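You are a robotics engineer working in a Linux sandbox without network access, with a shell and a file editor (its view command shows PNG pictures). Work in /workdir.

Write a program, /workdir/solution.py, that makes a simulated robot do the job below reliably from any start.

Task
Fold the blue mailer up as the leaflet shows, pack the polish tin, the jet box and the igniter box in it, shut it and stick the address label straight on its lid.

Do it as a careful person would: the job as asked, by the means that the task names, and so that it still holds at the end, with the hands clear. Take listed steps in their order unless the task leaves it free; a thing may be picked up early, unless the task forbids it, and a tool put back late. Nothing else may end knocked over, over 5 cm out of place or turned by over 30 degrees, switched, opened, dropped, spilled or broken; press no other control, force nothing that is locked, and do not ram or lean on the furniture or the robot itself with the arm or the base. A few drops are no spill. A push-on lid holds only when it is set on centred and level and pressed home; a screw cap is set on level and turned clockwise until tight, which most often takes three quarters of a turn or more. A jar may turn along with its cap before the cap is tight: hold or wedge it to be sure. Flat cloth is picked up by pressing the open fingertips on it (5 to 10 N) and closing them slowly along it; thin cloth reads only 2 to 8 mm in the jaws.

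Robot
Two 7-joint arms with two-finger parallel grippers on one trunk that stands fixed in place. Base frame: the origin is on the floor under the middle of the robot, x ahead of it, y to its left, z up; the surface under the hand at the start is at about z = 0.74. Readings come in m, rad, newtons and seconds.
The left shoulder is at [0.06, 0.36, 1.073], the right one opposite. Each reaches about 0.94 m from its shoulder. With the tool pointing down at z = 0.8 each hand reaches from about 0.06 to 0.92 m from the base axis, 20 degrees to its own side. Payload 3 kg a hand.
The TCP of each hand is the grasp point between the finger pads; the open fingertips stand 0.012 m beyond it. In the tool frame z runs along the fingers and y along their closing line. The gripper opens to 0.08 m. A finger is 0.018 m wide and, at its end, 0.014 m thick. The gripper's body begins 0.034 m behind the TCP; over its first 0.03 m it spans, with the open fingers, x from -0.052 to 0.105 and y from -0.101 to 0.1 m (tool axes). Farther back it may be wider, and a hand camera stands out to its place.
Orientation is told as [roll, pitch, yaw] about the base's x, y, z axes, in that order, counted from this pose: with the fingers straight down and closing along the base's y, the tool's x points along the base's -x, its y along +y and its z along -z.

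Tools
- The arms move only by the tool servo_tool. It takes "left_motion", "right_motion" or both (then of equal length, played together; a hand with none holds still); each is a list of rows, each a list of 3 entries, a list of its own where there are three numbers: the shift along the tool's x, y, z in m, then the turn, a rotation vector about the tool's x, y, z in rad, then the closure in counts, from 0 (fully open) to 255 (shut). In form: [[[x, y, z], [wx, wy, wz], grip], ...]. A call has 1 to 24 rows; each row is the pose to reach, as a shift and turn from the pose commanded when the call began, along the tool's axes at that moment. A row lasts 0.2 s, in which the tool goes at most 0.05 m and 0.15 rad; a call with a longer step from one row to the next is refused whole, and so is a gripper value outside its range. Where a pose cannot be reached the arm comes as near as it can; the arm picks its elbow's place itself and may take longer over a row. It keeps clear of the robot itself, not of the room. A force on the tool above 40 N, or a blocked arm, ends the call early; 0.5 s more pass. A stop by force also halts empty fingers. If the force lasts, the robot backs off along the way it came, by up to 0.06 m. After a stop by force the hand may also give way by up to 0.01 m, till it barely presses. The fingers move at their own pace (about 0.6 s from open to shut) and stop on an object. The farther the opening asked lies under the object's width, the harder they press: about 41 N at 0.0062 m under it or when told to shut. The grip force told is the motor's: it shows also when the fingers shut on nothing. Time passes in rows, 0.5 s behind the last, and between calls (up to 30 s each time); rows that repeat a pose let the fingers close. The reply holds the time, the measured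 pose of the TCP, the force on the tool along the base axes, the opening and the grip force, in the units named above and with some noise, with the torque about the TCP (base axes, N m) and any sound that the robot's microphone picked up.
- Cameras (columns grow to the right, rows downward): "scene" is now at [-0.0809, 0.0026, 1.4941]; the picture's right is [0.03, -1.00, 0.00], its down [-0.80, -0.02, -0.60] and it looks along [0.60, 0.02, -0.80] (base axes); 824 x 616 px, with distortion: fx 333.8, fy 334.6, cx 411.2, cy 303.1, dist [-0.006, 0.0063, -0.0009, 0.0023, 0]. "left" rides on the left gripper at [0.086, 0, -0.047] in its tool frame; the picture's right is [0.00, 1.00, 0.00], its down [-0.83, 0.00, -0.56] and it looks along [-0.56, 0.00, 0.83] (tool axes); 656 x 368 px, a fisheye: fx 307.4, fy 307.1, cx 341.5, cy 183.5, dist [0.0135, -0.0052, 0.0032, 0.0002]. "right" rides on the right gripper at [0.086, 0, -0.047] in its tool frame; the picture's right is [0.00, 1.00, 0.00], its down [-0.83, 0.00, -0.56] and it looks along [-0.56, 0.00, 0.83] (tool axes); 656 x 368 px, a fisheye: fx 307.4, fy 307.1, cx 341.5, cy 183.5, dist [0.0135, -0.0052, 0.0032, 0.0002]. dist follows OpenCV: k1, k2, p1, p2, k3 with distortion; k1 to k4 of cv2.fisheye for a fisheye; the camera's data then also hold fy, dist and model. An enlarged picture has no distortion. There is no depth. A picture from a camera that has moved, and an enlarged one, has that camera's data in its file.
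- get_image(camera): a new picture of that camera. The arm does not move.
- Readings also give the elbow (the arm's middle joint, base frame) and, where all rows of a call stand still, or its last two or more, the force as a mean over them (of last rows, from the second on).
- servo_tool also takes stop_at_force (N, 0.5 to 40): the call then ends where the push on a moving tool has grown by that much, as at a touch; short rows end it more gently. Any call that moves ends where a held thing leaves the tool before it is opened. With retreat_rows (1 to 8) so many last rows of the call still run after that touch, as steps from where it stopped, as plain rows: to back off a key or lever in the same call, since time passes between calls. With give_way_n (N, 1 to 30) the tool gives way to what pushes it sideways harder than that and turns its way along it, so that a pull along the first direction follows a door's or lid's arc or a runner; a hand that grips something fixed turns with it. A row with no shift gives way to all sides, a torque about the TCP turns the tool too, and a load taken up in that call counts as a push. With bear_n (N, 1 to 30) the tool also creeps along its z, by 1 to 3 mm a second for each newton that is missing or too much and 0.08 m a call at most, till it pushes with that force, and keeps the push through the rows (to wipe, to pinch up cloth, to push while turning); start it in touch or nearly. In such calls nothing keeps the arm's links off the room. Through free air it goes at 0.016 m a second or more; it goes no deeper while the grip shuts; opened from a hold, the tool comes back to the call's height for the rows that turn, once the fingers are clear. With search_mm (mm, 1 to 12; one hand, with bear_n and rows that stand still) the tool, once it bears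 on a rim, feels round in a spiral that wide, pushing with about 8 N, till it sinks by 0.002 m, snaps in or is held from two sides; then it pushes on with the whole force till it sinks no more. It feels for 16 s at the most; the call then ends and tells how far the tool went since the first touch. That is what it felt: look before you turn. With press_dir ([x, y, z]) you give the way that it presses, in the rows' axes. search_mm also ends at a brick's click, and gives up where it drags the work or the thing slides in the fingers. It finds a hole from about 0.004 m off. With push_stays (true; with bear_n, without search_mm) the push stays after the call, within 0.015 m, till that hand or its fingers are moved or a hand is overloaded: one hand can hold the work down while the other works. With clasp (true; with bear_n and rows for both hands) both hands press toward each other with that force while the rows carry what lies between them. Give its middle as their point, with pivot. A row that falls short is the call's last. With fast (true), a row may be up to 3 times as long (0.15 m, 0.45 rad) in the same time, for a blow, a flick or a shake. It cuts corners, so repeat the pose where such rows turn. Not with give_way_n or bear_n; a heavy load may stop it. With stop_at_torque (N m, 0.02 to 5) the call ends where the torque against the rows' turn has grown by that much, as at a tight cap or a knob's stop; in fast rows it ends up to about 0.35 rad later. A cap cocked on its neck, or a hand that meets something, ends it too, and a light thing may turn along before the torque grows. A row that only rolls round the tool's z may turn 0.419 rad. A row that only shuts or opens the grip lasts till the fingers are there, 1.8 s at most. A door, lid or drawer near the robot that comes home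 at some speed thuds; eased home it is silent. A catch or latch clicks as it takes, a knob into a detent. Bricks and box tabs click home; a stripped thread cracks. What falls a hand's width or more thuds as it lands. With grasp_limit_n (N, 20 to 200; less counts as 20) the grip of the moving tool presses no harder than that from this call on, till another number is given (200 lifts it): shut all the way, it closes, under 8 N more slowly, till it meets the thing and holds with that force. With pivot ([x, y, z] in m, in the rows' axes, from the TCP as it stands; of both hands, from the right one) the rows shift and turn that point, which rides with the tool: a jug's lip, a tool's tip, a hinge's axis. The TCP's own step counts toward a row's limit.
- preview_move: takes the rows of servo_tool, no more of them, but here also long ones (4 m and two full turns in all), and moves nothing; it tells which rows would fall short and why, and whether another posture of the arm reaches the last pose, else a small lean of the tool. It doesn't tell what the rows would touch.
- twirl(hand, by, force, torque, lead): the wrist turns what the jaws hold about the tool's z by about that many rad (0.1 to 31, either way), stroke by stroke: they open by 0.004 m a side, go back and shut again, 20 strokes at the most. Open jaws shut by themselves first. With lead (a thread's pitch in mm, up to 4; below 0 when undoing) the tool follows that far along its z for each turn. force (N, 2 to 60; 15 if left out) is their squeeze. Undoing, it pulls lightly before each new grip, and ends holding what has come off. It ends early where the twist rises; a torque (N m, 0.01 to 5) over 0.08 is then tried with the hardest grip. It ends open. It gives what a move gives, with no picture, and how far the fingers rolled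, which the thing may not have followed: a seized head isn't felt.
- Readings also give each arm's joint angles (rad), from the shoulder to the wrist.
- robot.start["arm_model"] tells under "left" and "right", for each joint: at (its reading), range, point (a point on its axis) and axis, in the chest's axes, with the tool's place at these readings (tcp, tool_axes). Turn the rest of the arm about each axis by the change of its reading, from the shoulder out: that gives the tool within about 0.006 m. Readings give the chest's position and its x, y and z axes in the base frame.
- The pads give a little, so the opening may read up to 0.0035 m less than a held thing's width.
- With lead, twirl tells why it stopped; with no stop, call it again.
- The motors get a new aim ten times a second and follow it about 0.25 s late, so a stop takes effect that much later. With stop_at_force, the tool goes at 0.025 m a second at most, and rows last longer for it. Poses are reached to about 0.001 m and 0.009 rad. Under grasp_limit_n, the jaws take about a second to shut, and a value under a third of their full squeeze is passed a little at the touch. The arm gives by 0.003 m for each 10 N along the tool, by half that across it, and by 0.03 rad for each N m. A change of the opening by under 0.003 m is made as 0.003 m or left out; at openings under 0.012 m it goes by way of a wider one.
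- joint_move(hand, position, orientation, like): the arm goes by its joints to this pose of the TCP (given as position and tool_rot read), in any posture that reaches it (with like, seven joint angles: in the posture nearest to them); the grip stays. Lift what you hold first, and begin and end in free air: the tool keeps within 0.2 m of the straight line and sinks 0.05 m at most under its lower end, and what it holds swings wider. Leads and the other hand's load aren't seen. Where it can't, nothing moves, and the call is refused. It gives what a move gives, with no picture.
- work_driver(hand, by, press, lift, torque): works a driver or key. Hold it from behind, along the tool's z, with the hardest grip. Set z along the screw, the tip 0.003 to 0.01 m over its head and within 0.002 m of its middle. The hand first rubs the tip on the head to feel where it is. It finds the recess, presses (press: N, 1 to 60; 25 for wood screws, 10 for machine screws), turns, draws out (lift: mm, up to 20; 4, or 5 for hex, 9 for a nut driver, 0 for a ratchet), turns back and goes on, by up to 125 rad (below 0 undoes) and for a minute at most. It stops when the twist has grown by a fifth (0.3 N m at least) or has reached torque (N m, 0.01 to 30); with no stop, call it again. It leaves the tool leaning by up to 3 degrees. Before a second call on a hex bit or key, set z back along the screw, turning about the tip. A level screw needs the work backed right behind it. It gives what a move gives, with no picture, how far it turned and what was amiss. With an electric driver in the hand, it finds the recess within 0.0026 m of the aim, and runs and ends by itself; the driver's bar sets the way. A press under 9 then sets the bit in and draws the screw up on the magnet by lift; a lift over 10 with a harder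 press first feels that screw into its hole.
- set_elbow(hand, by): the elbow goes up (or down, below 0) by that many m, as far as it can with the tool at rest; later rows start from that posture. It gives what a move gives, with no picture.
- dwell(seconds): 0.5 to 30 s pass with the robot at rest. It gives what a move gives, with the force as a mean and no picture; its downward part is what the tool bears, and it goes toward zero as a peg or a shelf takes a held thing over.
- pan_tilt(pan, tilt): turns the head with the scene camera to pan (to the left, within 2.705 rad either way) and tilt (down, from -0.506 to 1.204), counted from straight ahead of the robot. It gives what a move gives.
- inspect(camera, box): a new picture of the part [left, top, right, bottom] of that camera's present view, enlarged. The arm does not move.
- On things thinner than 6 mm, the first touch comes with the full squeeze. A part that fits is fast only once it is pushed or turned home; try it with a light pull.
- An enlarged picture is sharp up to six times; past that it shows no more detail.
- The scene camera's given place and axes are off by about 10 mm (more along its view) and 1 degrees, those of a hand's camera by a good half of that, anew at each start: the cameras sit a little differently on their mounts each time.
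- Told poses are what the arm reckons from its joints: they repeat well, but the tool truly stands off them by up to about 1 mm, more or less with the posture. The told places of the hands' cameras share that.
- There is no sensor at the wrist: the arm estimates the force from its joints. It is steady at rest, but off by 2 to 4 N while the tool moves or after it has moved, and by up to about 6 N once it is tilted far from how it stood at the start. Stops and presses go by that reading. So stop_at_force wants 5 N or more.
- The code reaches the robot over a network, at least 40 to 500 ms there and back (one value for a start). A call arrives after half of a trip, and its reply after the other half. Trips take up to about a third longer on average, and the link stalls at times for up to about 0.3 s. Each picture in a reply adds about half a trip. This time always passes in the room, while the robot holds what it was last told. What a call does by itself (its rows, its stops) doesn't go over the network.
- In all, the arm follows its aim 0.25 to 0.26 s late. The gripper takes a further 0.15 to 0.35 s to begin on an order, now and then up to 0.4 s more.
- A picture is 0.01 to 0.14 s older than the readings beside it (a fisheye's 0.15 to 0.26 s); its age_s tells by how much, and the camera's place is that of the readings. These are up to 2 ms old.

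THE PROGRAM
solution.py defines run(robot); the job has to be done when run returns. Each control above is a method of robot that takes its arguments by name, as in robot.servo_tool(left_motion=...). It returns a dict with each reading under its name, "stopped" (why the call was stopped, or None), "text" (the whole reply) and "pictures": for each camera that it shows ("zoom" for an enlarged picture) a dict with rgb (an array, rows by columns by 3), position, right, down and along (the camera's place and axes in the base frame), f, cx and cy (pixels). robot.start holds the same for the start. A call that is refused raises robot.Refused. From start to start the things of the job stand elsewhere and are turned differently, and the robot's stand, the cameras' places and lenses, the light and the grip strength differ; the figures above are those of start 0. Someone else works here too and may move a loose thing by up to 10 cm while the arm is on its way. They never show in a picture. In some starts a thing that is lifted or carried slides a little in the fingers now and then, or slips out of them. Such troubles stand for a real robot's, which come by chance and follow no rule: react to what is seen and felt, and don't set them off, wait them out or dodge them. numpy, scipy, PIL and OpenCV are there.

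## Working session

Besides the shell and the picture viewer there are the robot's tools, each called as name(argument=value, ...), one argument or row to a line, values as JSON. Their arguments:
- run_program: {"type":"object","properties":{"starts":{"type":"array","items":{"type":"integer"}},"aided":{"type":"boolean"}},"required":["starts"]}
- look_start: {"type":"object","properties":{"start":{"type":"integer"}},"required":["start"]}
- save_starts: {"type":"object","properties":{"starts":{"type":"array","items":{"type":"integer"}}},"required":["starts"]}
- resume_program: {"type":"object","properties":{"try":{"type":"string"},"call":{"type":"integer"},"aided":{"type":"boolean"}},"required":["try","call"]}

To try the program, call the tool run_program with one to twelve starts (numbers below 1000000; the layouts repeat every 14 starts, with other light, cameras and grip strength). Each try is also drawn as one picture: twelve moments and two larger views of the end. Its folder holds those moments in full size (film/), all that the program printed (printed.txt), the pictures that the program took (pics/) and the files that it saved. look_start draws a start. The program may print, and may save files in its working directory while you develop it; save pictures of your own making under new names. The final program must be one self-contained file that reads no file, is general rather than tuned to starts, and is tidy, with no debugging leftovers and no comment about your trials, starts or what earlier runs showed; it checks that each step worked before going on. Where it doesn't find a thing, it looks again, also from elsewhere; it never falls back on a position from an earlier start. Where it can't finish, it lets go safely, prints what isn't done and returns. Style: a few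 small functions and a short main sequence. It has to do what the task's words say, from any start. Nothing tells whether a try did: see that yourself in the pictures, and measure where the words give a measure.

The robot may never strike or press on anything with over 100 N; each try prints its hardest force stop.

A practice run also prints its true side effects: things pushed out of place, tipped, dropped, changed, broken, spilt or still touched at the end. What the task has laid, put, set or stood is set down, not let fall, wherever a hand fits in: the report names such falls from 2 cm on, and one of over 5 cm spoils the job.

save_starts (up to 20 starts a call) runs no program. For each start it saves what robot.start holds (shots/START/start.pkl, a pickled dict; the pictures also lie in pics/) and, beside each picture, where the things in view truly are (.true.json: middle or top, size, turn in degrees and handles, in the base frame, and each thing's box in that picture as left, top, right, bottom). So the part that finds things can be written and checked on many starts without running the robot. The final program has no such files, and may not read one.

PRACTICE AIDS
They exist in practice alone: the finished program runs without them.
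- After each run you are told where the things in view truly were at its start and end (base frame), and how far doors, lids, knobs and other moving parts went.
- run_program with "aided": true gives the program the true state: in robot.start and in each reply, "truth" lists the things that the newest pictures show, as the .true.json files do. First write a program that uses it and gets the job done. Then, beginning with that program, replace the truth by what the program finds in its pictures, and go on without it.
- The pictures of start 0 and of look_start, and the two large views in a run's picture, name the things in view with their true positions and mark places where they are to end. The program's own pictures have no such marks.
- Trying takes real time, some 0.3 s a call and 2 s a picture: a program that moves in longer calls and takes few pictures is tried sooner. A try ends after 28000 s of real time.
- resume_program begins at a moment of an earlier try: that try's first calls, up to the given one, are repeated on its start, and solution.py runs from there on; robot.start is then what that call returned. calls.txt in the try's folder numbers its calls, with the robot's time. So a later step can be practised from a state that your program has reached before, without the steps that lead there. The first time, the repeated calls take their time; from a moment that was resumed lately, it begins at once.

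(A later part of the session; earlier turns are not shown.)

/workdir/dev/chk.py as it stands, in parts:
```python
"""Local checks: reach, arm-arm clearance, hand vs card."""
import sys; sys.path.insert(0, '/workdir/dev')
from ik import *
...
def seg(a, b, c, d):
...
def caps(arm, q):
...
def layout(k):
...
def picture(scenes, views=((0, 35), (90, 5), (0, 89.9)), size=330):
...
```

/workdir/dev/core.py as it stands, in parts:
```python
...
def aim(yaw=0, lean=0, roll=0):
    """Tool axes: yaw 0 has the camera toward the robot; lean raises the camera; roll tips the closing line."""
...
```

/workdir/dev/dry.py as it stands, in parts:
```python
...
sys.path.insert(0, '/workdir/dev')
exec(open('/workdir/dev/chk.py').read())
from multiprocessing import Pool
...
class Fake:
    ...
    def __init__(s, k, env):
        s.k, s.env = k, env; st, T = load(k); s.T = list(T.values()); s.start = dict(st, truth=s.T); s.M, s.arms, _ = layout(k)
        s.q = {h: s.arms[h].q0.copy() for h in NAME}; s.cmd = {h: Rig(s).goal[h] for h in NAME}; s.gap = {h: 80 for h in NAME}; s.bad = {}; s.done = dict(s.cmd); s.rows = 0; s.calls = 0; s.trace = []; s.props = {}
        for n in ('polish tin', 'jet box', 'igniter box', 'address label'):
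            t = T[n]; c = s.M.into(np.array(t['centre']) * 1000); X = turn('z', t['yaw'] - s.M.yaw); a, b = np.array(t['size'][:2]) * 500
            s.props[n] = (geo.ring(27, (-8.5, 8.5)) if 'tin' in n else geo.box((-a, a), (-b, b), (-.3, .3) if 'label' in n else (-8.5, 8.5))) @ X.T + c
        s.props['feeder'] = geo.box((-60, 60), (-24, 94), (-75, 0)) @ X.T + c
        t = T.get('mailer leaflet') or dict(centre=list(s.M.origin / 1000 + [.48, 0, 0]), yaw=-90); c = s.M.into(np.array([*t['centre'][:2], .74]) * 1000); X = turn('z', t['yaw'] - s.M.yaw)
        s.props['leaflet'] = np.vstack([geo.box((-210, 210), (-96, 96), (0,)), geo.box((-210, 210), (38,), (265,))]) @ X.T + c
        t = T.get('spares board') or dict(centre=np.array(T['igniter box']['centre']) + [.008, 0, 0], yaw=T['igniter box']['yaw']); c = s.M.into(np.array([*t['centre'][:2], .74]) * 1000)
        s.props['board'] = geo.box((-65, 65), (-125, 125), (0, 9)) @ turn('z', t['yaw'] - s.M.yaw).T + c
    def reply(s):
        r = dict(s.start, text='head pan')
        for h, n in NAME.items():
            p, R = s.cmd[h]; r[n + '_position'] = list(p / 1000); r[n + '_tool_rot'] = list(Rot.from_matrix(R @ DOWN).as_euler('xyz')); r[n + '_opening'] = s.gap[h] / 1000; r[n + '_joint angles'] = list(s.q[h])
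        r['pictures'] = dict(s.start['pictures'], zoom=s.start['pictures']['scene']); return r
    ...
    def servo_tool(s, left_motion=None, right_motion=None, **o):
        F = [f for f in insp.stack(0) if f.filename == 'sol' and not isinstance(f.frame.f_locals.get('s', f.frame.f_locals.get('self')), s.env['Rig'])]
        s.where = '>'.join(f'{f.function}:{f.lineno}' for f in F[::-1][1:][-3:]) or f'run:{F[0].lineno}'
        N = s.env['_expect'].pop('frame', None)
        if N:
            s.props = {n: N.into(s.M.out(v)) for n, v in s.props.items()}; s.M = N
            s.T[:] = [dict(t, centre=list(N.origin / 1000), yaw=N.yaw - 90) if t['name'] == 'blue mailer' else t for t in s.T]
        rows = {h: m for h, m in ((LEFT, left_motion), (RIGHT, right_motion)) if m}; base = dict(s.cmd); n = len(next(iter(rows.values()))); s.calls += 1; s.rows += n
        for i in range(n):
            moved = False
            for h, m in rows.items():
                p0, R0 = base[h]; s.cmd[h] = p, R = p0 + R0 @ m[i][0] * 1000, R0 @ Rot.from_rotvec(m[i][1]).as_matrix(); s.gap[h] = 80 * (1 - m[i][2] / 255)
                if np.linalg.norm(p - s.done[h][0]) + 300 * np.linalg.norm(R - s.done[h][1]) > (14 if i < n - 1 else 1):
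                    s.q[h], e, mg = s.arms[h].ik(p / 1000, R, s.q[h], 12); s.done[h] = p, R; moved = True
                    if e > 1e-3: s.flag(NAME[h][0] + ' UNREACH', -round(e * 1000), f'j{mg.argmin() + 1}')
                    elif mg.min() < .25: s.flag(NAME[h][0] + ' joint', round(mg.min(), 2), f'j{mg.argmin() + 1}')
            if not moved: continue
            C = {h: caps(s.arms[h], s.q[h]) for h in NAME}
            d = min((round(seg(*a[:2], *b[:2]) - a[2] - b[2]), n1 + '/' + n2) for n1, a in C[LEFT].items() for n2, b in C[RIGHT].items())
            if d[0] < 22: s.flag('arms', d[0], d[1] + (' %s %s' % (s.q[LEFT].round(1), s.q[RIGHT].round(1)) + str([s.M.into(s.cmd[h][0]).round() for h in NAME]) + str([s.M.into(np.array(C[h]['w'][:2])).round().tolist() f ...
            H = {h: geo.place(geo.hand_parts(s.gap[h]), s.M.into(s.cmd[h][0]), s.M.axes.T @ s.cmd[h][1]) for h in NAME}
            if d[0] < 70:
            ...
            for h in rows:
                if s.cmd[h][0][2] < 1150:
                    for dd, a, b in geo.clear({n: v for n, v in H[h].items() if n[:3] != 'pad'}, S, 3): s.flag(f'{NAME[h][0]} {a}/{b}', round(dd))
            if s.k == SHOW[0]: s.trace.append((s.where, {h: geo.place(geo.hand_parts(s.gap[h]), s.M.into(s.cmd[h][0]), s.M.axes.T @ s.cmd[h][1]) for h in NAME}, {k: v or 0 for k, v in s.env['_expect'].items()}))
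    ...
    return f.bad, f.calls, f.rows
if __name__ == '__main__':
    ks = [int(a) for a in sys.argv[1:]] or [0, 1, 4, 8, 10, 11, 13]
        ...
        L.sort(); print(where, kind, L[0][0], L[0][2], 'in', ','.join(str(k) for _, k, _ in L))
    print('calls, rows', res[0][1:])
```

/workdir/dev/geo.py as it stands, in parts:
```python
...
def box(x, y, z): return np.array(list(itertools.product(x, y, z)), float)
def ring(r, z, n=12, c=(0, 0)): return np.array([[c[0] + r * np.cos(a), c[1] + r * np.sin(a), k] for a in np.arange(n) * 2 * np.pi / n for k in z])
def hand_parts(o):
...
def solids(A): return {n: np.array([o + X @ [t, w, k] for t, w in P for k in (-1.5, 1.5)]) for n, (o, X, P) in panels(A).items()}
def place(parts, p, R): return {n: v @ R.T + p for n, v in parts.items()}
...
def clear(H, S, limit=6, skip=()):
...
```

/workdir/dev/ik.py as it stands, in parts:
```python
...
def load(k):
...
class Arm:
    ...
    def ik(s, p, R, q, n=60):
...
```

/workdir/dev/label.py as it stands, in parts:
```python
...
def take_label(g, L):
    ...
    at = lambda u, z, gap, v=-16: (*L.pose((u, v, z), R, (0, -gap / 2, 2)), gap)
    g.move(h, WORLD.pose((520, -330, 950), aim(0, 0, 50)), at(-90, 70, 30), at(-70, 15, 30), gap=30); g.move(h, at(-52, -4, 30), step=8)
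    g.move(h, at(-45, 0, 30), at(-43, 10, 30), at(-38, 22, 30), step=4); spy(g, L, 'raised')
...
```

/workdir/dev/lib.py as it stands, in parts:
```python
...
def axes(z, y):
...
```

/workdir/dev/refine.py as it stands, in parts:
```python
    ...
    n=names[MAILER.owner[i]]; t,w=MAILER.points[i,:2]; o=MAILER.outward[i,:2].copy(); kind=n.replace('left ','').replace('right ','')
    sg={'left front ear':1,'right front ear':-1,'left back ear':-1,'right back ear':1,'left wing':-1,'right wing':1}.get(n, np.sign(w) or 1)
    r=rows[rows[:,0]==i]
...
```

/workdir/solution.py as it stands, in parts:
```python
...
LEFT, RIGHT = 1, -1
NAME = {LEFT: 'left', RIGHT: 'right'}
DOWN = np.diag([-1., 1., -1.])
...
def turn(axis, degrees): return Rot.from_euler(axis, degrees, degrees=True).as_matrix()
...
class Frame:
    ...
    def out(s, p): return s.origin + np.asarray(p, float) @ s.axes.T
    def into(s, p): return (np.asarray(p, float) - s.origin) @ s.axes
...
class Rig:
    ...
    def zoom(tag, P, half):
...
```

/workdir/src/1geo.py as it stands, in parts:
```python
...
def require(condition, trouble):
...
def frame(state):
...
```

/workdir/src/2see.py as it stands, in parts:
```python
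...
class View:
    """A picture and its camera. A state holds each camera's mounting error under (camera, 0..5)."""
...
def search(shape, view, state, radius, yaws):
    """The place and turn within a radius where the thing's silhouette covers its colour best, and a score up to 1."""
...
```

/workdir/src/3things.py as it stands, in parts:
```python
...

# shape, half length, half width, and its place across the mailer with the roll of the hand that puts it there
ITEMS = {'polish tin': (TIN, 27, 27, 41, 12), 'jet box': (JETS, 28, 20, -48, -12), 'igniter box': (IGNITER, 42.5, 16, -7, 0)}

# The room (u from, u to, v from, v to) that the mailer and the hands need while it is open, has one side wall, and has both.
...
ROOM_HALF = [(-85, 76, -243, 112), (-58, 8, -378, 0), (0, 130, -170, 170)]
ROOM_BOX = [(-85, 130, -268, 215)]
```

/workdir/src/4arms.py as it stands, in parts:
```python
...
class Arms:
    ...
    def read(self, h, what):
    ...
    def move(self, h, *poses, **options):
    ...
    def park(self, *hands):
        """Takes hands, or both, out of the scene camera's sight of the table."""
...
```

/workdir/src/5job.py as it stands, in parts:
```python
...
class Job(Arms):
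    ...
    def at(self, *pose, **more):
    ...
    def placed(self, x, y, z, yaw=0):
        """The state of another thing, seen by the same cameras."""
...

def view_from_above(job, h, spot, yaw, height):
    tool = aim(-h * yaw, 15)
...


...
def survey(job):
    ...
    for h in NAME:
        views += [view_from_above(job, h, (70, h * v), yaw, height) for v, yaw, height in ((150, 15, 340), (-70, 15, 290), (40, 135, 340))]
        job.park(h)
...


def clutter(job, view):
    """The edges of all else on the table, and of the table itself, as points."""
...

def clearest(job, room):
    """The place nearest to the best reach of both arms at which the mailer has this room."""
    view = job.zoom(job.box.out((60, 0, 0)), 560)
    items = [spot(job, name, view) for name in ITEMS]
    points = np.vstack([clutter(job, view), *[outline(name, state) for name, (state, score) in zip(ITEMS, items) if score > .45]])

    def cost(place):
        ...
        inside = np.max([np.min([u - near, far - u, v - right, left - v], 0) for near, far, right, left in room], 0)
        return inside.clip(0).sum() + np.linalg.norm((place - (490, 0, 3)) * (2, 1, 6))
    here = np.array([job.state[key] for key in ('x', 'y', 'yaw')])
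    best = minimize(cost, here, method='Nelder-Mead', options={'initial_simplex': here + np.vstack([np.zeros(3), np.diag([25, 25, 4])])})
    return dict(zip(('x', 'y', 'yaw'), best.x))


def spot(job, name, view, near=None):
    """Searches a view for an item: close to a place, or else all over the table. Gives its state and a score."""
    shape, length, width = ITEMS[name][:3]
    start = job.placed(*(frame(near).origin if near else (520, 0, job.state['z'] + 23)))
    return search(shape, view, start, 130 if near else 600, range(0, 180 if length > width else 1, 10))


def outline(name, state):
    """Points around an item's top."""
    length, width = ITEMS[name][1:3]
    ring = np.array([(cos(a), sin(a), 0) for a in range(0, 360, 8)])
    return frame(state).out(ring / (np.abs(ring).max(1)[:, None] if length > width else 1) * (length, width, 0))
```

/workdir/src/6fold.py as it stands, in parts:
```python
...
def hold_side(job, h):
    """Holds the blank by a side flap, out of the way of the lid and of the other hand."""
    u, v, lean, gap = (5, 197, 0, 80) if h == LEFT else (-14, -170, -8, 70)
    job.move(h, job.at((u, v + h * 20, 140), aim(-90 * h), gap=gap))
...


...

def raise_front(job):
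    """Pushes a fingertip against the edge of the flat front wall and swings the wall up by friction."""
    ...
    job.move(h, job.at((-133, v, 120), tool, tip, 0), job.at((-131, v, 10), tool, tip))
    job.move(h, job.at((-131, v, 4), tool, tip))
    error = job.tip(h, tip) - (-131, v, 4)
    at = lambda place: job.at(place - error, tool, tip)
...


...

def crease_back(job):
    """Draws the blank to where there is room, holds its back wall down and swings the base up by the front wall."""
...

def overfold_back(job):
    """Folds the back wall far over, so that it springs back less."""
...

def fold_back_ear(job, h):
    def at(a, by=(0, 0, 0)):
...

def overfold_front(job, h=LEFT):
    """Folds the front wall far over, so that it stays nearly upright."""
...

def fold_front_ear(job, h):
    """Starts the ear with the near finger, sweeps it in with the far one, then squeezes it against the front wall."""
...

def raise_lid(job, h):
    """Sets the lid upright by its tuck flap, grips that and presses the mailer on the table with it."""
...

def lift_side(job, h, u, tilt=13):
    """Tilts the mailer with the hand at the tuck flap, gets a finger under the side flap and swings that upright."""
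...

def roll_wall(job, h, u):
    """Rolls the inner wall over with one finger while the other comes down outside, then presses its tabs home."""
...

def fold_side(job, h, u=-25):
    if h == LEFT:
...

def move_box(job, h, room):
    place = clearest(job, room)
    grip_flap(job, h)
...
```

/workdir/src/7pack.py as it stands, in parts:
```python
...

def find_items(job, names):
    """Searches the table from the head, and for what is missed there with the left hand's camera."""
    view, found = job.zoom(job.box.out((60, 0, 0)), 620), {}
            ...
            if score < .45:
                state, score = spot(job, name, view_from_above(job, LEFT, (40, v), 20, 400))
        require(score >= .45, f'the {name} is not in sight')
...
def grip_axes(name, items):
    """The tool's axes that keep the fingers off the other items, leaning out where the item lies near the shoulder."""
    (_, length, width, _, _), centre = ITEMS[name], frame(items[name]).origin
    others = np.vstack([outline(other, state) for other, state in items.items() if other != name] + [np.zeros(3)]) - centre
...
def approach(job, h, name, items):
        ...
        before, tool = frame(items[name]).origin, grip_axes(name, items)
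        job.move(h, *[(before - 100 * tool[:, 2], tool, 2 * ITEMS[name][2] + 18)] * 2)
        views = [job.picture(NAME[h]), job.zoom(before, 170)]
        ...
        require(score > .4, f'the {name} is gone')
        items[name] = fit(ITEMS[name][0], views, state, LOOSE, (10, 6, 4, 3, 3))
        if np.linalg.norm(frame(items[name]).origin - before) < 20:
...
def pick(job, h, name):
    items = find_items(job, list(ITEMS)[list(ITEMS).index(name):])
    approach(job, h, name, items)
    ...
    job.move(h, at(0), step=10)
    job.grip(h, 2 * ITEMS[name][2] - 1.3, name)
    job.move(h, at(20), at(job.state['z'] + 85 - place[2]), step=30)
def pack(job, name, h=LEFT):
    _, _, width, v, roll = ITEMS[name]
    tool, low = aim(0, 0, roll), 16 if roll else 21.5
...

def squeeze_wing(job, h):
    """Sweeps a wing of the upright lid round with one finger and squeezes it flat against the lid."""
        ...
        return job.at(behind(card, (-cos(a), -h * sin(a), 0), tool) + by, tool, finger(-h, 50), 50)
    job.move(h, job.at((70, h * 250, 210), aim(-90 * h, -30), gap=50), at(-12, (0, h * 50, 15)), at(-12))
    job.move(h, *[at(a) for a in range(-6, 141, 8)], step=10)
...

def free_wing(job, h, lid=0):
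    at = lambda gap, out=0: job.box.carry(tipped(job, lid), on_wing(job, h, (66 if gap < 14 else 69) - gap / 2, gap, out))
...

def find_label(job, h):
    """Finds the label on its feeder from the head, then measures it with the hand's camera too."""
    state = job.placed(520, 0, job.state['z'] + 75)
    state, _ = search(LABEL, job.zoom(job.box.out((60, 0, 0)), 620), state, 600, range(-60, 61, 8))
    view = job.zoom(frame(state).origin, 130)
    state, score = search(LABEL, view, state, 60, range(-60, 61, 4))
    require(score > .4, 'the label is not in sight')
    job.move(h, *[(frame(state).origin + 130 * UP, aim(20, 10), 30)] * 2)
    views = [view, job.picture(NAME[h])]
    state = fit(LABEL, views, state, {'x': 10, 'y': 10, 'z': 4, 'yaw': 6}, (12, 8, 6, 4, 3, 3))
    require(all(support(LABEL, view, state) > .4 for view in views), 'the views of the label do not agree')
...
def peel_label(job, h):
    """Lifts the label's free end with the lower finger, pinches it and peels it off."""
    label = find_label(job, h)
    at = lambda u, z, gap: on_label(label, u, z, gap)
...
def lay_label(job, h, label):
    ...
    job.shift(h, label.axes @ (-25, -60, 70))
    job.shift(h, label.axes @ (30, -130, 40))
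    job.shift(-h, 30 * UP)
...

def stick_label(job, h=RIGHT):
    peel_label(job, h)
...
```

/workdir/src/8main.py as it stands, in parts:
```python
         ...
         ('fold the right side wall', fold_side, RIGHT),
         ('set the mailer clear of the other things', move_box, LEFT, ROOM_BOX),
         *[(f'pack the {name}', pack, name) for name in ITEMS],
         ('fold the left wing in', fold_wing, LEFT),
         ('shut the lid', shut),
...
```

```bash
cd /workdir && df -h . | tail -1 && du -sh runs && ls runs/081_start9 runs/081_start9/pics | head -20 && head -5 runs/081_start9/calls.txt | cut -c1-200 && python3 - <<'E'
import pickle
L=pickle.load(open('runs/084_start4/log.pkl','rb'))
for t in L['blank']['truth']: print({k:v for k,v in t.items() if k in('name','now','centre','yaw')})
print({k:(v if k!='rgb' else v.shape) for k,v in L['blank']['pictures']['zoom'].items()})
import glob; f=sorted(glob.glob('runs/084_start4/pics/*')); print(f[:8]); print(open([x for x in f if x.endswith('zoom.json')][0]).read()[:600])
E
```

```text
/dev/vda        252G  2.4G   79G   3% /
952M	runs
runs/081_start9:
calls.txt
film
film.png
pics
printed.txt
solution.py

runs/081_start9/pics:
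000_left.json
000_left.png
000_right.json
000_right.png
000_scene.json
000_scene.png
001_scene.json
001_scene.png
004_zoom.json
004_zoom.png
005_zoom.json
1 0.2 s get_image
2 2.4 s servo_tool
3 3.8 s servo_tool
4 4.1 s inspect
5 4.6 s inspect
{'name': 'blue mailer', 'centre': [0.522, 0.085, 0.742], 'yaw': -100.0}
{'name': 'polish tin', 'centre': [0.49, 0.332, 0.754], 'yaw': -135.0}
{'name': 'blue mailer inside', 'yaw': -100.0}
{'name': 'jet box', 'centre': [0.473, 0.443, 0.757], 'yaw': -179.0}
{'name': 'igniter box', 'centre': [0.573, 0.413, 0.757], 'yaw': -99.0}
{'name': 'address label', 'centre': [0.587, -0.232, 0.815], 'yaw': -127.0}
{'name': 'spares board', 'centre': [0.581, 0.412, 0.744], 'yaw': -95.0}
{'name': 'blue mailer left inner wall', 'centre': [0.555, 0.281, 0.741], 'now': 0.0}
{'name': 'label feeder', 'centre': [0.615, -0.253, 0.777], 'yaw': -127.0}
{'name': 'blue mailer left front ear', 'centre': [0.452, 0.221, 0.741], 'now': -0.0}
{'name': 'blue mailer left wall top', 'centre': [0.55, 0.247, 0.742], 'now': -0.0}
{'name': 'blue mailer left outer wall', 'centre': [0.544, 0.213, 0.742], 'now': -0.0}
{'name': 'blue mailer left back ear', 'centre': [0.633, 0.19, 0.742], 'now': 0.0}
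{'name': 'blue mailer right inner wall', 'centre': [0.488, -0.112, 0.742], 'now': 0.0}
{'name': 'blue mailer front wall', 'centre': [0.43, 0.1, 0.741], 'now': 0.0}
{'name': 'blue mailer right wall top', 'centre': [0.494, -0.078, 0.742], 'now': 0.0}
{'position': array([-0.0769,  0.0044,  1.4994]), 'right': array([ 0.0509, -0.9987,  0.    ]), 'down': array([-0.7585, -0.0386, -0.6505]), 'along': array([ 0.6497,  0.0331, -0.7595]), 'f': 1369.5, 'cx': 464.0, 'cy': 319.5, 'age_s': 0.02, 'rgb': (613, 824, 3)}
['runs/084_start4/pics/000_left.json', 'runs/084_start4/pics/000_left.png', 'runs/084_start4/pics/000_right.json', 'runs/084_start4/pics/000_right.png', 'runs/084_start4/pics/000_scene.json', 'runs/084_start4/pics/000_scene.png', 'runs/084_start4/pics/003_scene.json', 'runs/084_start4/pics/003_scene.png']
{"position": [-0.0769, 0.0044, 1.4994], "right": [0.0509, -0.9987, 0.0], "down": [-0.7585, -0.0386, -0.6505], "along": [0.6497, 0.0331, -0.7595], "f": 1369.5, "cx": 464.0, "cy": 319.5, "age_s": 0.02}
```

```bash
cd /workdir && cat > dev/shim.py <<'E'


# ======== development shim
import pickle, sys, time
LOG = {'calls': [], 'looks': [], 'steps': []}
SHORT = lambda n: ''.join(w[0] for w in n.split()).upper() if n != 'lid' else 'lid'
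class Spy:
    def __init__(s, robot):
        s.r, s.n, s.truth, s.start, s.Refused = robot, (RESUME or {}).get('call', 0), {}, robot.start, robot.Refused
    def __getattr__(s, name):
        def call(**o):
            r = getattr(s.r, name)(**o); s.n += 1; f = sys._getframe(1); where = []
            while f and f.f_code.co_name not in ('attempt', 'run'):
                if f.f_code.co_name not in ('send', 'play', 'move', 'shift', 'jaws', 'grip', '<listcomp>', '<lambda>', 'picture', 'zoom'): where.append(f'{f.f_code.co_name}:{f.f_lineno}')
                f = f.f_back
            if r.get('truth') and r.get('pictures'): s.truth = {t['name'].replace('blue mailer ', '').replace('lid wing', 'wing').replace('outer ', ''): t for t in r['truth']}
            more = [m for m in r['text'].split('head pan')[-1].split('\n')[1:] if 'stops so far' not in m and m.strip()] if name == 'servo_tool' else []
            if r.get('stopped'): print('  STOP', s.n, where[:2], r['stopped'][:110])
            elif more and 'click' not in more[0]: print('  NOTE', s.n, where[:2], ' | '.join(more)[:200])
            LOG['calls'].append(dict(n=s.n, name=name, where=where, box=dict(JOB[0].state) if JOB else {}, options={k: v for k, v in o.items() if 'motion' not in k}, hands=[k[0] for k in o if 'motion' in k], more=more,
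                                     truth=s.truth if r.get('pictures') else None, **{k: v for k, v in r.items() if k not in ('pictures', 'text', 'truth')}))
            return r
        return call
JOB = []
def versus(job):
    T, s = job.robot.truth, job.state; m = T.get('blue mailer'); out = '(%.0f %.0f %.1f)' % (s['x'], s['y'], s['yaw'])
    if m: out += ' err %.1f %.1f z%.1f y%.1f' % (s['x'] - m['centre'][0] * 1000, s['y'] - m['centre'][1] * 1000, s['z'] - 740, s['yaw'] - m['yaw'] - 90)
    return out + ' ' + ' '.join('%s=%.0f/%.0f' % (SHORT(n), s.get(n, 0), t['now']) for n, t in T.items() if 'now' in t and abs(s.get(n, 0) - t['now']) > 3.5)
_look = Job.look
def look(job, hinges={}):
    before = dict(job.state); _look(job, hinges); T = job.robot.truth
    LOG['looks'].append(dict(n=job.robot.n, before=before, hinges=dict(hinges), after=dict(job.state), truth=T, white=dict(job.white)))
    print('  look', job.robot.n, versus(job), '|', *['%s %.0f' % (SHORT(n), job.state[n]) for n in hinges])
    if ASSIST and 'blue mailer' in T:
        m = T['blue mailer']; true = dict(x=m['centre'][0] * 1000, y=m['centre'][1] * 1000, yaw=m['yaw'] + 90)
        if max(abs(true[k] - job.state[k]) * w for k, w in (('x', 1), ('y', 1), ('yaw', 2))) > 3: job.state.update(true); print('  ASSISTED')
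        job.state.update({n: T[n]['now'] if n in T else a for n, a in hinges.items()})
Job.look = look
_attempt = attempt
def attempt(job, step, *args):
    i = [tuple(s[1:]) == (step, *args) for s in STEPS].index(True)
    if RESUME and i < RESUME['step'] or i > UPTO: return True
    if not JOB:
        JOB.append(job)
        if RESUME:
            job.state, job.white, job.gap = RESUME['state'], {k: np.array(v) for k, v in RESUME['white'].items()}, RESUME['gap']
            job.overview = View({**{k: np.array(v) if isinstance(v, list) else v for k, v in RESUME['overview'].items()}, 'rgb': np.zeros((616, 824, 3))}, 'scene')
    LOG['steps'].append(dict(step=i, call=job.robot.n, state=dict(job.state), white=dict(job.white), gap=dict(job.gap), overview=job.overview and {k: v for k, v in job.overview.picture.items() if k != 'rgb'}))
    print('== %d %s, call %d, t %.0f' % (i, STEPS[i][0], job.robot.n, job.reply['t'])); first = len(LOG['calls'])
    if TRIES == 1:
        try: step(job, *args); ok = True
        except (Trouble, job.robot.Refused) as e: print('Trouble:', e); ok = False; job.zoom(job.box.out((40, 0, 40)), 310); print('  at', versus(job))
    else: ok = _attempt(job, step, *args)
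    if step is survey: print('  survey', versus(job))
    F = [(np.linalg.norm(c[n + '_force']), c['n'], c['where'][0]) for c in LOG['calls'][first:] for n in NAME.values() if n + '_force' in c]
    if F and max(F)[0] > 29: print('  force %.0f at %d %s' % max(F))
    return ok
_run = run
def run(robot):
    try: _run(Spy(robot))
    finally: pickle.dump(LOG, open('log.pkl', 'wb'))
E
cat > build <<'E'
#!/usr/bin/env python3
"""build [final] [assist] [tries] [upto=N] [resume=RUN:STEP] -> solution.py"""
import sys, glob, pickle, py_compile, numpy as np
a = dict((x.split('=') + [1])[:2] for x in sys.argv[1:])
s = ''.join(open(f).read() for f in sorted(glob.glob('/workdir/src/*.py')))
def plain(v): return {k: plain(x) for k, x in v.items()} if isinstance(v, dict) else v.tolist() if isinstance(v, (np.ndarray, np.generic)) else v
if 'final' not in a:
    R = None
    if 'resume' in a:
        d, k = a['resume'].split(':'); d = glob.glob(f'/workdir/runs/{d}*')[0]
        R = plain([x for x in pickle.load(open(d + '/log.pkl', 'rb'))['steps'] if x['step'] == int(k)][0]); print('resume', d.split('/')[-1], 'call', R['call'])
    s += f"\nASSIST, TRIES, UPTO, RESUME = {'assist' in a}, {3 if 'tries' in a else 1}, {a.get('upto', 99)}, {R!r}\n" + open('/workdir/dev/shim.py').read()
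    if 'extra' in a: s += open(a['extra']).read()
open('/workdir/solution.py', 'w').write(s); py_compile.compile('/workdir/solution.py', doraise=True)
E
chmod +x build
cat > dev/dry2.py <<'E'
"""Kinematic dry run of src/*: python3 dev/dry2.py [layouts] ; vision is real on the start picture where possible."""
import sys, io, os, contextlib, inspect as insp
sys.path.insert(0, '/workdir/dev')
exec(open('/workdir/dev/chk.py').read())
from multiprocessing import Pool
SRC = ''.join(open(f).read() for f in sorted(glob.glob('/workdir/src/*.py')))
KIDS = {'FW': ['LFE', 'RFE'], 'BW': ['LBE', 'RBE', 'lid'], 'lid': ['TF', 'LLW', 'RLW'], 'LOW': ['LWT'], 'LWT': ['LIW'], 'ROW': ['RWT'], 'RWT': ['RIW']}
ABBR = lambda n: {'lid': 'lid', 'left wall': 'LOW', 'right wall': 'ROW', 'left wing': 'LLW', 'right wing': 'RLW'}.get(n) or ''.join(w[0] for w in n.split()).upper()
MOVING = {'raise_front': ['FW'], 'crease_back': ['FW', 'base', 'LOW', 'ROW'], 'overfold_back': ['BW'], 'fold_back_ear': ['hBE'], 'overfold_front': ['FW'], 'fold_front_ear': ['hFE'], 'raise_lid': ['BW'], 'lift_side': ['hOW', 'lid'], 'roll_wall': ['hOW'],
          'fold_side': ['hOW'], 'squeeze_wing': ['hLW'], 'free_wing': ['lid'], 'shut': ['lid'], 'pack': ['polish tin', 'jet box', 'igniter box'], 'stick_label': ['address label'], 'slide': ['base', 'FW', 'BW', 'LOW', 'ROW']}
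class Fake:
    Refused = RuntimeError
    def __init__(s, k, env):
        s.k, s.env = k, env; st, T = load(k); s.T = T; s.start = st; s.M, s.arms, _ = layout(k)
        s.q = {h: s.arms[h].q0.copy() for h in NAME}; s.cmd = {h: Rig(s).goal[h] for h in NAME}; s.gap = {h: 80 for h in NAME}; s.bad = {}; s.done = dict(s.cmd); s.rows = 0; s.calls = 0; s.props = {}
        for n in ('polish tin', 'jet box', 'igniter box', 'address label'):
            t = T[n]; c = np.array(t['centre']) * 1000; X = turn('z', t['yaw']); a, b = np.array(t['size'][:2]) * 500
            s.props[n] = (geo.ring(27, (-8.5, 8.5)) if 'tin' in n else geo.box((-a, a), (-b, b), (-.3, .3) if 'label' in n else (-8.5, 8.5))) @ X.T + c
        s.props['feeder'] = geo.box((-60, 60), (-24, 94), (-75, 0)) @ X.T + c
        t = T.get('mailer leaflet') or dict(centre=list(s.M.origin / 1000 + [.48, 0, 0]), yaw=-90); c = np.array([*t['centre'][:2], .74]) * 1000; X = turn('z', t['yaw'])
        s.props['leaflet'] = np.vstack([geo.box((-210, 210), (-96, 96), (0,)), geo.box((-210, 210), (38,), (265,))]) @ X.T + c
        t = T.get('spares board') or dict(centre=np.array(T['igniter box']['centre']) + [.008, 0, 0], yaw=T['igniter box']['yaw']); c = np.array([*t['centre'][:2], .74]) * 1000
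        s.props['board'] = geo.box((-65, 65), (-125, 125), (0, 9)) @ turn('z', t['yaw']).T + c
    def reply(s):
        r = dict(s.start, text='head pan click', stopped=None)
        for h, n in NAME.items():
            p, R = s.cmd[h]; r[n + '_position'] = list(p / 1000); r[n + '_tool_rot'] = list(Rot.from_matrix(R @ DOWN).as_euler('xyz')); r[n + '_opening'] = s.gap[h] / 1000
        r['pictures'] = dict(s.start['pictures'], zoom=s.start['pictures']['scene']); return r
    def flag(s, kind, value, note=''):
        if (s.where, kind) not in s.bad or value < s.bad[s.where, kind][0]: s.bad[s.where, kind] = (value, note)
    def servo_tool(s, left_motion=None, right_motion=None, **o):
        F = [f for f in insp.stack(0) if f.filename == 'sol' and f.function not in ('send', 'play', 'move', 'shift', 'jaws', 'run', 'attempt')]
        s.where = '>'.join(f'{f.function}:{f.lineno}' for f in F[::-1][:3]); job = s.job; B = job.box
        hide = [n.replace('h', NAME[f.frame.f_locals.get('h', 1)][0].upper(), 1) if n[0] == 'h' else n for f in F for n in MOVING.get(f.function, [])]
        for n in hide: hide += KIDS.get(n, [])
        S = {n: v for n, v in geo.solids({ABBR(k): v for k, v in job.state.items() if k in s.env['MAILER'].panels}).items() if n not in hide}
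        S.update({n: B.into(v) for n, v in s.props.items() if n not in hide and n not in s.gone})
        rows = {h: m for h, m in ((LEFT, left_motion), (RIGHT, right_motion)) if m}; base = dict(s.cmd); n = len(next(iter(rows.values()))); s.calls += 1; s.rows += n
        assert n <= 24; json.dumps(rows); json.dumps(o)
        for i in range(n):
            moved = False
            for h, m in rows.items():
                p0, R0 = base[h]; s.cmd[h] = p, R = p0 + R0 @ m[i][0] * 1000, R0 @ Rot.from_rotvec(m[i][1]).as_matrix(); s.gap[h] = 80 * (1 - m[i][2] / 255); assert 0 <= m[i][2] <= 255, s.where
                if np.linalg.norm(p - s.done[h][0]) + 300 * np.linalg.norm(R - s.done[h][1]) > (14 if i < n - 1 else 1):
                    s.q[h], e, mg = s.arms[h].ik(p / 1000, R, s.q[h], 12); s.done[h] = p, R; moved = True
                    if e > 1e-3: s.flag(NAME[h][0] + ' UNREACH', -round(e * 1000), f'j{mg.argmin() + 1}')
                    elif mg.min() < .25: s.flag(NAME[h][0] + ' joint', round(mg.min(), 2), f'j{mg.argmin() + 1}')
            if not moved: continue
            C = {h: caps(s.arms[h], s.q[h]) for h in NAME}
            d = min((round(seg(*a[:2], *b[:2]) - a[2] - b[2]), n1 + '/' + n2) for n1, a in C[LEFT].items() for n2, b in C[RIGHT].items())
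            if d[0] < 22: s.flag('arms', d[0], d[1])
            H = {h: geo.place(geo.hand_parts(s.gap[h]), B.into(s.cmd[h][0]), B.axes.T @ s.cmd[h][1]) for h in NAME}
            if d[0] < 70:
                for dd, a, b in geo.clear(H[LEFT], H[RIGHT], 8):
                    if b != 'table': s.flag('hands', round(dd), a + '/' + b)
            for h in rows:
                if s.cmd[h][0][2] < 1100:
                    for dd, a, b in geo.clear(H[h], S, 3):
                        if a[:3] != 'pad' or dd < -4.5 or b in s.props: s.flag(f'{NAME[h][0]} {a}/{b}', round(dd))
        return s.reply()
    def __getattr__(s, name): return lambda **o: s.reply()
def one(k):
    E = {}; exec(compile(SRC, 'sol', 'exec'), E); f = Fake(k, E); f.gone = []; T = f.T; J = E['Job']; job = f.job = J(f); places = []
    true = lambda n, dz=0, dy=0: job.placed(*(np.array(T[n]['centre']) * 1000 + [0, 0, dz]), T[n]['yaw'] + dy)
    job.overview = v = job.picture('scene'); st, _ = E['search'](E['MAILER'], v, dict(x=500, y=0, z=740, yaw=0), 400, range(-21, 22, 3))
    M = f.M; st = dict(x=M.origin[0], y=M.origin[1], z=740, yaw=M.yaw)
    cal = E['fit'](E['MAILER'], [v], st, {k: 10 if k[1] < 3 else 1 for k in E['MOUNTS']}, (20, 12, 8, 6, 4, 3, 2)); job.state = dict(cal)
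    pts = E['clutter'](job, v); pts = pts[(pts[:, 0] < M.origin[0] + 450)]
    def survey(job):
        job.park()
        for h in NAME:
            [E['view_from_above'](job, h, (70, h * v), yaw, height) for v, yaw, height in eval(re.search(r'height in (\(.*\))\]', SRC)[1])]; job.park(h)
    E['STEPS'][0] = ('survey', survey); E['clutter'] = lambda job, view: np.vstack([f.props[n][f.props[n][:, 2] < 742][[0, 1, 3, 2, 0]][i:i + 2].T.dot([np.linspace(0, 1, 90), np.linspace(1, 0, 90)]).T for n in ('feeder', 'board', 'leaflet') for i in range(4)] + [[(M.origin[0] - 155, y, 740) for y in range(-500, 500, 2)]])
    E['spot'] = lambda job, name, view, near=None: (true(name, 8.5) if name not in f.gone else job.placed(*job.box.origin), 1)
    E['search'] = lambda shape, view, state, *a: (true('address label', 0, 90) if shape is E['LABEL'] else state, 1); E['fit'] = lambda shape, views, state, *a: state; E['support'] = lambda *a: 1
    J.look = lambda job, hinges={}: (job.park(), job.state.update(hinges)); J.holds = lambda *a: True; J.zoom = lambda *a: v; J.picture = lambda *a: v
    pick, clearest = E['pick'], E['clearest']; E['pick'] = lambda job, h, name: (pick(job, h, name), f.gone.append(name)); E['clearest'] = lambda *a: (places.append(clearest(*a)), places[-1])[1]
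    E['require'] = lambda *a: None
    for text, step, *args in E['STEPS']:
        step(job, *args)
    return f.bad, f.calls, f.rows, [M.origin[:2].round().tolist() + [M.yaw]] + [[round(v) for v in p.values()] for p in places]
if __name__ == '__main__':
    ks = [int(a) for a in sys.argv[1:]] or list(range(14))
    with Pool(2) as P: res = P.map(one, ks)
    agg = {}
    for k, (bad, c, r, places) in zip(ks, res):
        print(k, *places)
        for key, (v, note) in bad.items(): agg.setdefault(key, []).append((v, k, note))
    for (where, kind), L in agg.items():
        L.sort(); print(where, kind, L[0][0], L[0][2], 'in', ','.join(str(k) for _, k, _ in L) if len(L) < len(ks) else 'all')
    print('calls, rows', res[0][1:3])
E
./build final; time python3 dev/dry2.py 1 4 2>&1 | tail -120
```

```text
1 [515.0, -117.0, -2.0] [491, -53, 3] [490, 0, 3] [490, -25, 3]
4 [522.0, 85.0, -10.0] [548, 82, -13] [484, 18, 1] [470, 80, -3]
fold_back_ear:668 r body/RLW 0  in all
fold_back_ear:669 r pad-/BW -9  in all
fold_back_ear:669 r block/lid -4  in all
fold_back_ear:669 r shank-/BW 3  in all
fold_back_ear:669 arms 5 w/w in 1
fold_back_ear:670 arms 15 w/w in 1
fold_front_ear:703 l pad-/FW -6  in all
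fold_front_ear:703 l shank-/FW 2  in all
fold_front_ear:704 l pad-/FW -6  in all
fold_front_ear:704 l shank-/FW 2  in all
fold_front_ear:704 l body/LBE 1  in all
fold_front_ear:703 r pad+/FW -6  in all
fold_front_ear:703 r shank+/FW 2  in all
fold_front_ear:704 r pad+/FW -6  in all
fold_front_ear:704 r shank+/FW 2  in all
fold_front_ear:704 r body/RBE 1  in all
fold_side:787>roll_wall:771 l body/LFE -2  in all
fold_side:787>roll_wall:772 l pad-/LFE -6  in all
fold_side:787>roll_wall:772 l body/LFE -2  in all
fold_side:787>roll_wall:772 l shank-/LFE 2  in all
fold_side:787>roll_wall:773 l body/LFE -4  in all
fold_side:787>roll_wall:774 l body/LFE -8  in all
fold_side:789>drop_flap:737 r pad-/TF -6  in all
fold_side:789>drop_flap:737 r shank-/TF 2  in all
fold_side:787>roll_wall:771 r body/RFE 1  in all
fold_side:787>roll_wall:772 r pad+/RFE -6  in all
fold_side:787>roll_wall:772 r body/RFE 1  in all
fold_side:787>roll_wall:772 r shank+/RFE 2  in all
fold_side:787>roll_wall:773 r body/RFE -1  in all
fold_side:787>roll_wall:774 r body/RFE -4  in all
pack:870 l body/RWT 1  in all
pack:870 l body/RIW 3  in all
pack:870 l body/ROW 3  in all
stick_label:1023>lay_label:1006 r joint 0.16 j4 in all
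stick_label:1024>dab_label:1015 l pad+/lid -5  in all
stick_label:1024>dab_label:1015 l pad-/lid -5  in all
shut:943>squeeze_wing:892 r cam/address label -5  in 4
stick_label:1021>peel_label:986 r joint 0.14 j5 in 4
stick_label:1021>peel_label:987 r joint 0.2 j5 in 4
stick_label:1021>peel_label:988 r joint 0.24 j5 in 4
stick_label:1021>peel_label:989 r joint 0.22 j5 in 4
stick_label:1021>peel_label:990 r joint 0.25 j5 in 4
stick_label:1025>park:403 r joint 0.18 j4 in 4
calls, rows (296, 2089)
real	0m17.606s
user	0m33.585s
sys	0m0.295s
```

```bash
cd /workdir && python3 - <<'E'
def sub(f,*pairs):
    s=open(f).read()
    for a,b in zip(pairs[::2],pairs[1::2]):
        assert s.count(a)>=1,(f,a); s=s.replace(a,b)
    open(f,'w').write(s)
open('dev/sub.py','w').write('''def sub(f,*pairs):
    f=__import__('glob').glob('/workdir/'+f+'*')[0]; s=open(f).read()
    for a,b in zip(pairs[::2],pairs[1::2]):
        assert s.count(a)==1,(f,s.count(a),a); s=s.replace(a,b)
    open(f,'w').write(s)
''')
sub('src/3things.py','ROOM_BOX = [(-85, 130, -268, 215)]','ROOM_BOX = [(-85, 130, -200, 112), (40, 145, -262, 150)]')
sub('src/5job.py','def clearest(job, room):\n    """The place nearest to the best reach of both arms at which the mailer has this room."""','def clearest(job, room, berth=0):\n    """The place nearest to the best reach of both arms at which the mailer has this room, and the items a berth."""',
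'outline(name, state) for name, (state','outline(name, state, berth) for name, (state',
'''        return inside.clip(0).sum() + np.linalg.norm((place - (490, 0, 3)) * (2, 1, 6))
    here = np.array([job.state[key] for key in ('x', 'y', 'yaw')])
    best = minimize(cost, here, method='Nelder-Mead', options={'initial_simplex': here + np.vstack([np.zeros(3), np.diag([25, 25, 4])])})
    return dict(zip(('x', 'y', 'yaw'), best.x))
''','''        return inside.clip(0).sum() + np.linalg.norm((place - (500, 0, 3)) * (2, 1, 6))
    steps = np.vstack([np.zeros(3), np.diag([25, 25, 4])])
    starts = [(x, job.state['y'] + y, 0) for x in (job.state['x'], 500) for y in (-40, 0, 40)]
    best = min((minimize(cost, start, method='Nelder-Mead', options={'initial_simplex': start + steps}) for start in starts), key=lambda r: r.fun)
    return dict(zip(('x', 'y', 'yaw'), best.x))
''','def outline(name, state):','def outline(name, state, berth=0):','* (length, width, 0))','* (length + berth, width + berth, 0))')
sub('src/6fold.py','def move_box(job, h, room):\n    place = clearest(job, room)','def move_box(job, h, room, berth=0):\n    place = clearest(job, room, berth)')
sub('src/8main.py','LEFT, ROOM_BOX)','LEFT, ROOM_BOX, 90)')
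sub('src/7pack.py','at(-12, (0, h * 50, 15))','at(-12, (0, h * 50, 35))','(30, -130, 40)','(60, -110, 50)')
sub('dev/dry2.py',"'fold_back_ear': ['hBE']","'fold_back_ear': ['BW']","'fold_front_ear': ['hFE']","'fold_front_ear': ['FW']","'roll_wall': ['hOW']","'roll_wall': ['hOW', 'hFE'], 'drop_flap': ['TF'], 'dab_label': ['lid']")
E
./build final; time python3 dev/dry2.py 2>&1 | tail -120
```

```text
0 [424.0, 26.0, 5.0] [493, 24, 2] [488, 4, -4] [500, 0, 3]
1 [515.0, -117.0, -2.0] [501, -52, 3] [500, 0, 3] [502, -42, 1]
2 [477.0, -56.0, -4.0] [500, -29, 2] [500, 0, 3] [500, -10, 2]
3 [466.0, -48.0, -1.0] [500, 0, 3] [496, 11, 0] [500, 0, 3]
4 [522.0, 85.0, -10.0] [491, 62, 1] [492, 25, 0] [512, 87, 4]
5 [423.0, 25.0, -6.0] [478, 20, -10] [490, 6, -4] [501, 7, 3]
6 [565.0, 17.0, 1.0] [503, 0, 2] [500, 0, 3] [500, 0, 3]
7 [442.0, 20.0, 0.0] [499, 11, 3] [495, 75, -1] [500, 0, 3]
8 [366.0, -165.0, -1.0] [461, -101, -3] [500, -32, 2] [507, -33, 0]
9 [528.0, 4.0, -3.0] [500, 0, 3] [500, 0, 3] [500, 0, 3]
10 [418.0, 77.0, -1.0] [488, 69, -1] [482, 11, -7] [504, 9, 5]
11 [519.0, -56.0, 8.0] [500, -33, 2] [500, 0, 3] [501, -18, 2]
12 [426.0, 80.0, 0.0] [475, 57, -12] [486, 50, -7] [503, 29, 5]
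13 [572.0, 24.0, -1.0] [505, 0, 1] [505, 1, 2] [505, 1, 2]
raise_front:574 r joint 0.18 j4 in 0,5,7,10,12
raise_front:587>check_hinge:565>park:403 r joint 0.2 j4 in 0,5,8,7,10,12
crease_back:613>pinch_front:593 r joint 0.21 j4 in 5,0,7,10
fold_back_ear:670 arms 3 w/w in 8,2,5,6,11,0,3,9,13,7,1,4,10
fold_back_ear:671 arms 5 w/w in 5,0,6,13,2,3,7,9,11,4,1,8,10
fold_front_ear:701 l joint 0.22 j4 in 4,0,10,3,7,9
fold_front_ear:705 l body/LBE 1  in all
fold_front_ear:705 r body/RBE 1  in all
fold_side:787>lift_side:752 r body/address label -10  in 3,5,12,0
pack:866>pick:854>approach:842 l joint 0.15 j4 in 7,0,12,5,10,2,8,3
pack:866>pick:857 l joint 0.13 j4 in 8,0,5,7,10,12,2,3
pack:866>pick:858 l joint 0.17 j4 in 8,0,5,10,12,7
pack:866>pick:858 l pad+/board 3  in 0,8
pack:866>pick:860 l joint 0.13 j4 in 8,0,5,7,10,12,2,3
pack:867 l joint 0.15 j4 in 7,12,5,10,0,8,2
pack:871 l body/RWT 1  in all
pack:871 l body/RIW 3  in all
pack:871 l body/ROW 3  in all
stick_label:1022>peel_label:987 r joint 0.06 j4 in 12,4,3,5
stick_label:1022>peel_label:988 r joint 0.2 j5 in 4,12
stick_label:1022>peel_label:989 r joint 0.23 j5 in 4,12
stick_label:1022>peel_label:990 r joint 0.22 j5 in 4,12
stick_label:1022>peel_label:991 r joint 0.19 j4 in 12,4
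fold_front_ear:701 r joint 0.12 j4 in 8,5,12
fold_side:787>lift_side:753 r body/address label 1  in 5,12
view_from_above:465 hands -29 knob/body in 8
view_from_above:465 arms 5 l7/hand in 8
raise_front:573>hold_base:542 r joint 0.2 j4 in 8
raise_front:574 l joint 0.23 j4 in 8
raise_front:586>leave:557 r joint 0.23 j4 in 8
raise_front:587>check_hinge:565>park:403 l joint 0.24 j4 in 8
crease_back:612>hold_base:542 r joint 0.2 j4 in 8
crease_back:613>pinch_front:593 l joint 0.24 j4 in 8
crease_back:615 r joint 0.23 j4 in 8
fold_front_ear:707>check_hinge:565>park:403 r joint 0.23 j4 in 8
fold_side:787>lift_side:752 r joint 0.21 j4 in 10
fold_back_ear:669 r cam/address label -4  in 12
fold_back_ear:669 r stalk/address label 2  in 12
stick_label:1024>lay_label:999 r joint 0.23 j4 in 12
calls, rows (296, 2062)
real	2m11.194s
user	3m45.097s
sys	0m0.455s
```

```bash
cd /workdir && python3 - <<'E'
exec(open('dev/sub.py').read())
sub('src/3','''# shape, half length, half width, and its place across the mailer with the roll of the hand that puts it there
ITEMS = {'polish tin': (TIN, 27, 27, 41, 12), 'jet box': (JETS, 28, 20, -48, -12), 'igniter box': (IGNITER, 42.5, 16, -7, 0)}
''','''# shape, half length, half width, and about how high its top is over the table
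THINGS = {'polish tin': (TIN, 27, 27, 23), 'jet box': (JETS, 28, 20, 23), 'igniter box': (IGNITER, 42.5, 16, 25), 'label': (LABEL, 47.5, 35, 75)}
# an item's place across the mailer, and the roll of the hand that puts it there
ITEMS = {'polish tin': (41, 12), 'jet box': (-48, -12), 'igniter box': (-7, 0)}
''')
sub('src/5','''    items = [spot(job, name, view) for name in ITEMS]
    points = np.vstack([clutter(job, view), *[outline(name, state, berth) for name, (state, score) in zip(ITEMS, items) if score > .45]])
''','''    found = {name: spot(job, name, view) for name in THINGS}
    points = np.vstack([clutter(job, view)] + [outline(name, state, berth if name in ITEMS else 6)
                                               for name, (state, score) in found.items() if score > .45])
''','''    """Searches a view for an item: close to a place, or else all over the table. Gives its state and a score."""
    shape, length, width = ITEMS[name][:3]
    start = job.placed(*(frame(near).origin if near else (520, 0, job.state['z'] + 23)))
    return search(shape, view, start, 130 if near else 600, range(0, 180 if length > width else 1, 10))
''','''    """Searches a view for a thing: close to a place, or else all over the table. Gives its state and a score."""
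    shape, length, width, height = THINGS[name]
    start = job.placed(*(frame(near).origin if near else (520, 0, job.state['z'] + height)))
    return search(shape, view, start, 130 if near else 600, range(-90, 90, 9) if length > width else [0])
''','''"""Points around an item's top."""
    length, width = ITEMS[name][1:3]''','''"""Points around a thing's top."""
    length, width = THINGS[name][1:3]''','((150, 15, 340), (-70, 15, 290), (40, 135, 340))','((190, 15, 340), (0, 15, 280), (50, 135, 340))')
sub('src/7','''def find_items(job, names):
    """Searches the table from the head, and for what is missed there with the left hand's camera."""''','''def find(job, h, names):
    """Searches the table from the head, and for what is missed there with a hand's camera."""''',
'view_from_above(job, LEFT, (40, v), 20, 400)','view_from_above(job, h, (40, h * v), 20, 400)',
'(_, length, width, _, _), centre = ITEMS[name],','(_, length, width, _), centre = THINGS[name],','2 * ITEMS[name][2] + 18','2 * THINGS[name][2] + 18','fit(ITEMS[name][0]','fit(THINGS[name][0]',
'find_items(job, list','find(job, h, list','2 * ITEMS[name][2] - 1.3','2 * THINGS[name][2] - 1.3','_, _, width, v, roll = ITEMS[name]','width, (v, roll) = THINGS[name][2], ITEMS[name]',
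'''def find_label(job, h):
    """Finds the label on its feeder from the head, then measures it with the hand's camera too."""
    state = job.placed(520, 0, job.state['z'] + 75)
    state, _ = search(LABEL, job.zoom(job.box.out((60, 0, 0)), 620), state, 600, range(-60, 61, 8))
    view = job.zoom(frame(state).origin, 130)
    state, score = search(LABEL, view, state, 60, range(-60, 61, 4))
    require(score > .4, 'the label is not in sight')
    job.move(h, *[(frame(state).origin + 130 * UP, aim(20, 10), 30)] * 2)
    views = [view, job.picture(NAME[h])]
''','''def measure_label(job, h):
    """The label's frame on its feeder, as two cameras see it."""
    state = find(job, h, ['label'])['label']
    job.move(h, *[(frame(state).origin + 130 * UP, aim(20, 10), 30)] * 2)
    views = [job.zoom(frame(state).origin, 130), job.picture(NAME[h])]
''','label = find_label(job, h)','label = measure_label(job, h)','at(-90, 70, 30)','at(-76, 70, 30)')
sub('dev/dry2.py',"(true(name, 8.5) if name not in f.gone","(true('address label', 0, 90) if name == 'label' else true(name, 8.5) if name not in f.gone")
E
./mk dev/fold.py dev/pack.py dev/shut.py dev/label.py dev/m.py; python3 dev/dry.py 7 9 | grep arms;  ./build final; time python3 dev/dry2.py 0 3 5 8 12 9 2>&1 | grep -v "joint 0.[12]"
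```

```text
<lambda>:384>back_ear:210 arms 10 w/w in 9,7
<lambda>:384>back_ear:211 arms 12 w/w in 9,7
0 [424.0, 26.0, 5.0] [493, 24, 2] [485, 7, -7] [500, 0, 3]
3 [466.0, -48.0, -1.0] [500, 0, 3] [491, 19, -3] [500, 0, 3]
5 [423.0, 25.0, -6.0] [480, 48, -9] [484, 9, -8] [501, 7, 3]
8 [366.0, -165.0, -1.0] [461, -101, -3] [500, -32, 2] [507, -33, 0]
12 [426.0, 80.0, 0.0] [468, 55, -16] [480, 53, -10] [503, 29, 5]
9 [528.0, 4.0, -3.0] [500, 0, 3] [500, 0, 3] [500, 0, 3]
fold_back_ear:673 arms 3 w/w in 8,0,3,9,5
fold_back_ear:674 arms 8 w/w in 0,3,9,5,8
fold_front_ear:708 l body/LBE 1  in all
fold_front_ear:708 r body/RBE 1  in all
pack:869>pick:861 l pad+/board 3  in 0,8
pack:874 l body/RWT 1  in all
pack:874 l body/RIW 3  in all
pack:874 l body/ROW 3  in all
calls, rows (296, 2061)
real	0m50.390s
user	1m38.469s
sys	0m0.317s
```

```bash
cd /workdir && python3 - <<'E'
exec(open('dev/sub.py').read())
sub('src/6','(-14, -170, -8, 70)','(-14, -170, -12, 70)',"""    job.move(h, job.at((-131, v, 4), tool, tip))
""","""    job.move(h, job.at((-131, v, -3), tool, tip), step=2)
    job.move(h, job.at((-131, v, 4), tool, tip))
""")
E
./build final;  python3 dev/dry2.py 9 12 2>&1 | grep -v "joint 0.[12]"; ./build assist
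```

```text
9 [528.0, 4.0, -3.0] [500, 0, 3] [500, 0, 3] [500, 0, 3]
12 [426.0, 80.0, 0.0] [468, 55, -16] [480, 53, -10] [503, 29, 5]
fold_back_ear:674 arms 10 w/w in all
fold_back_ear:675 arms 15 w/w in all
fold_front_ear:709 l body/LBE 1  in all
fold_front_ear:709 r body/RBE 1  in all
pack:875 l body/RWT 1  in all
pack:875 l body/RIW 3  in all
pack:875 l body/ROW 3  in all
calls, rows (297, 2086)
```

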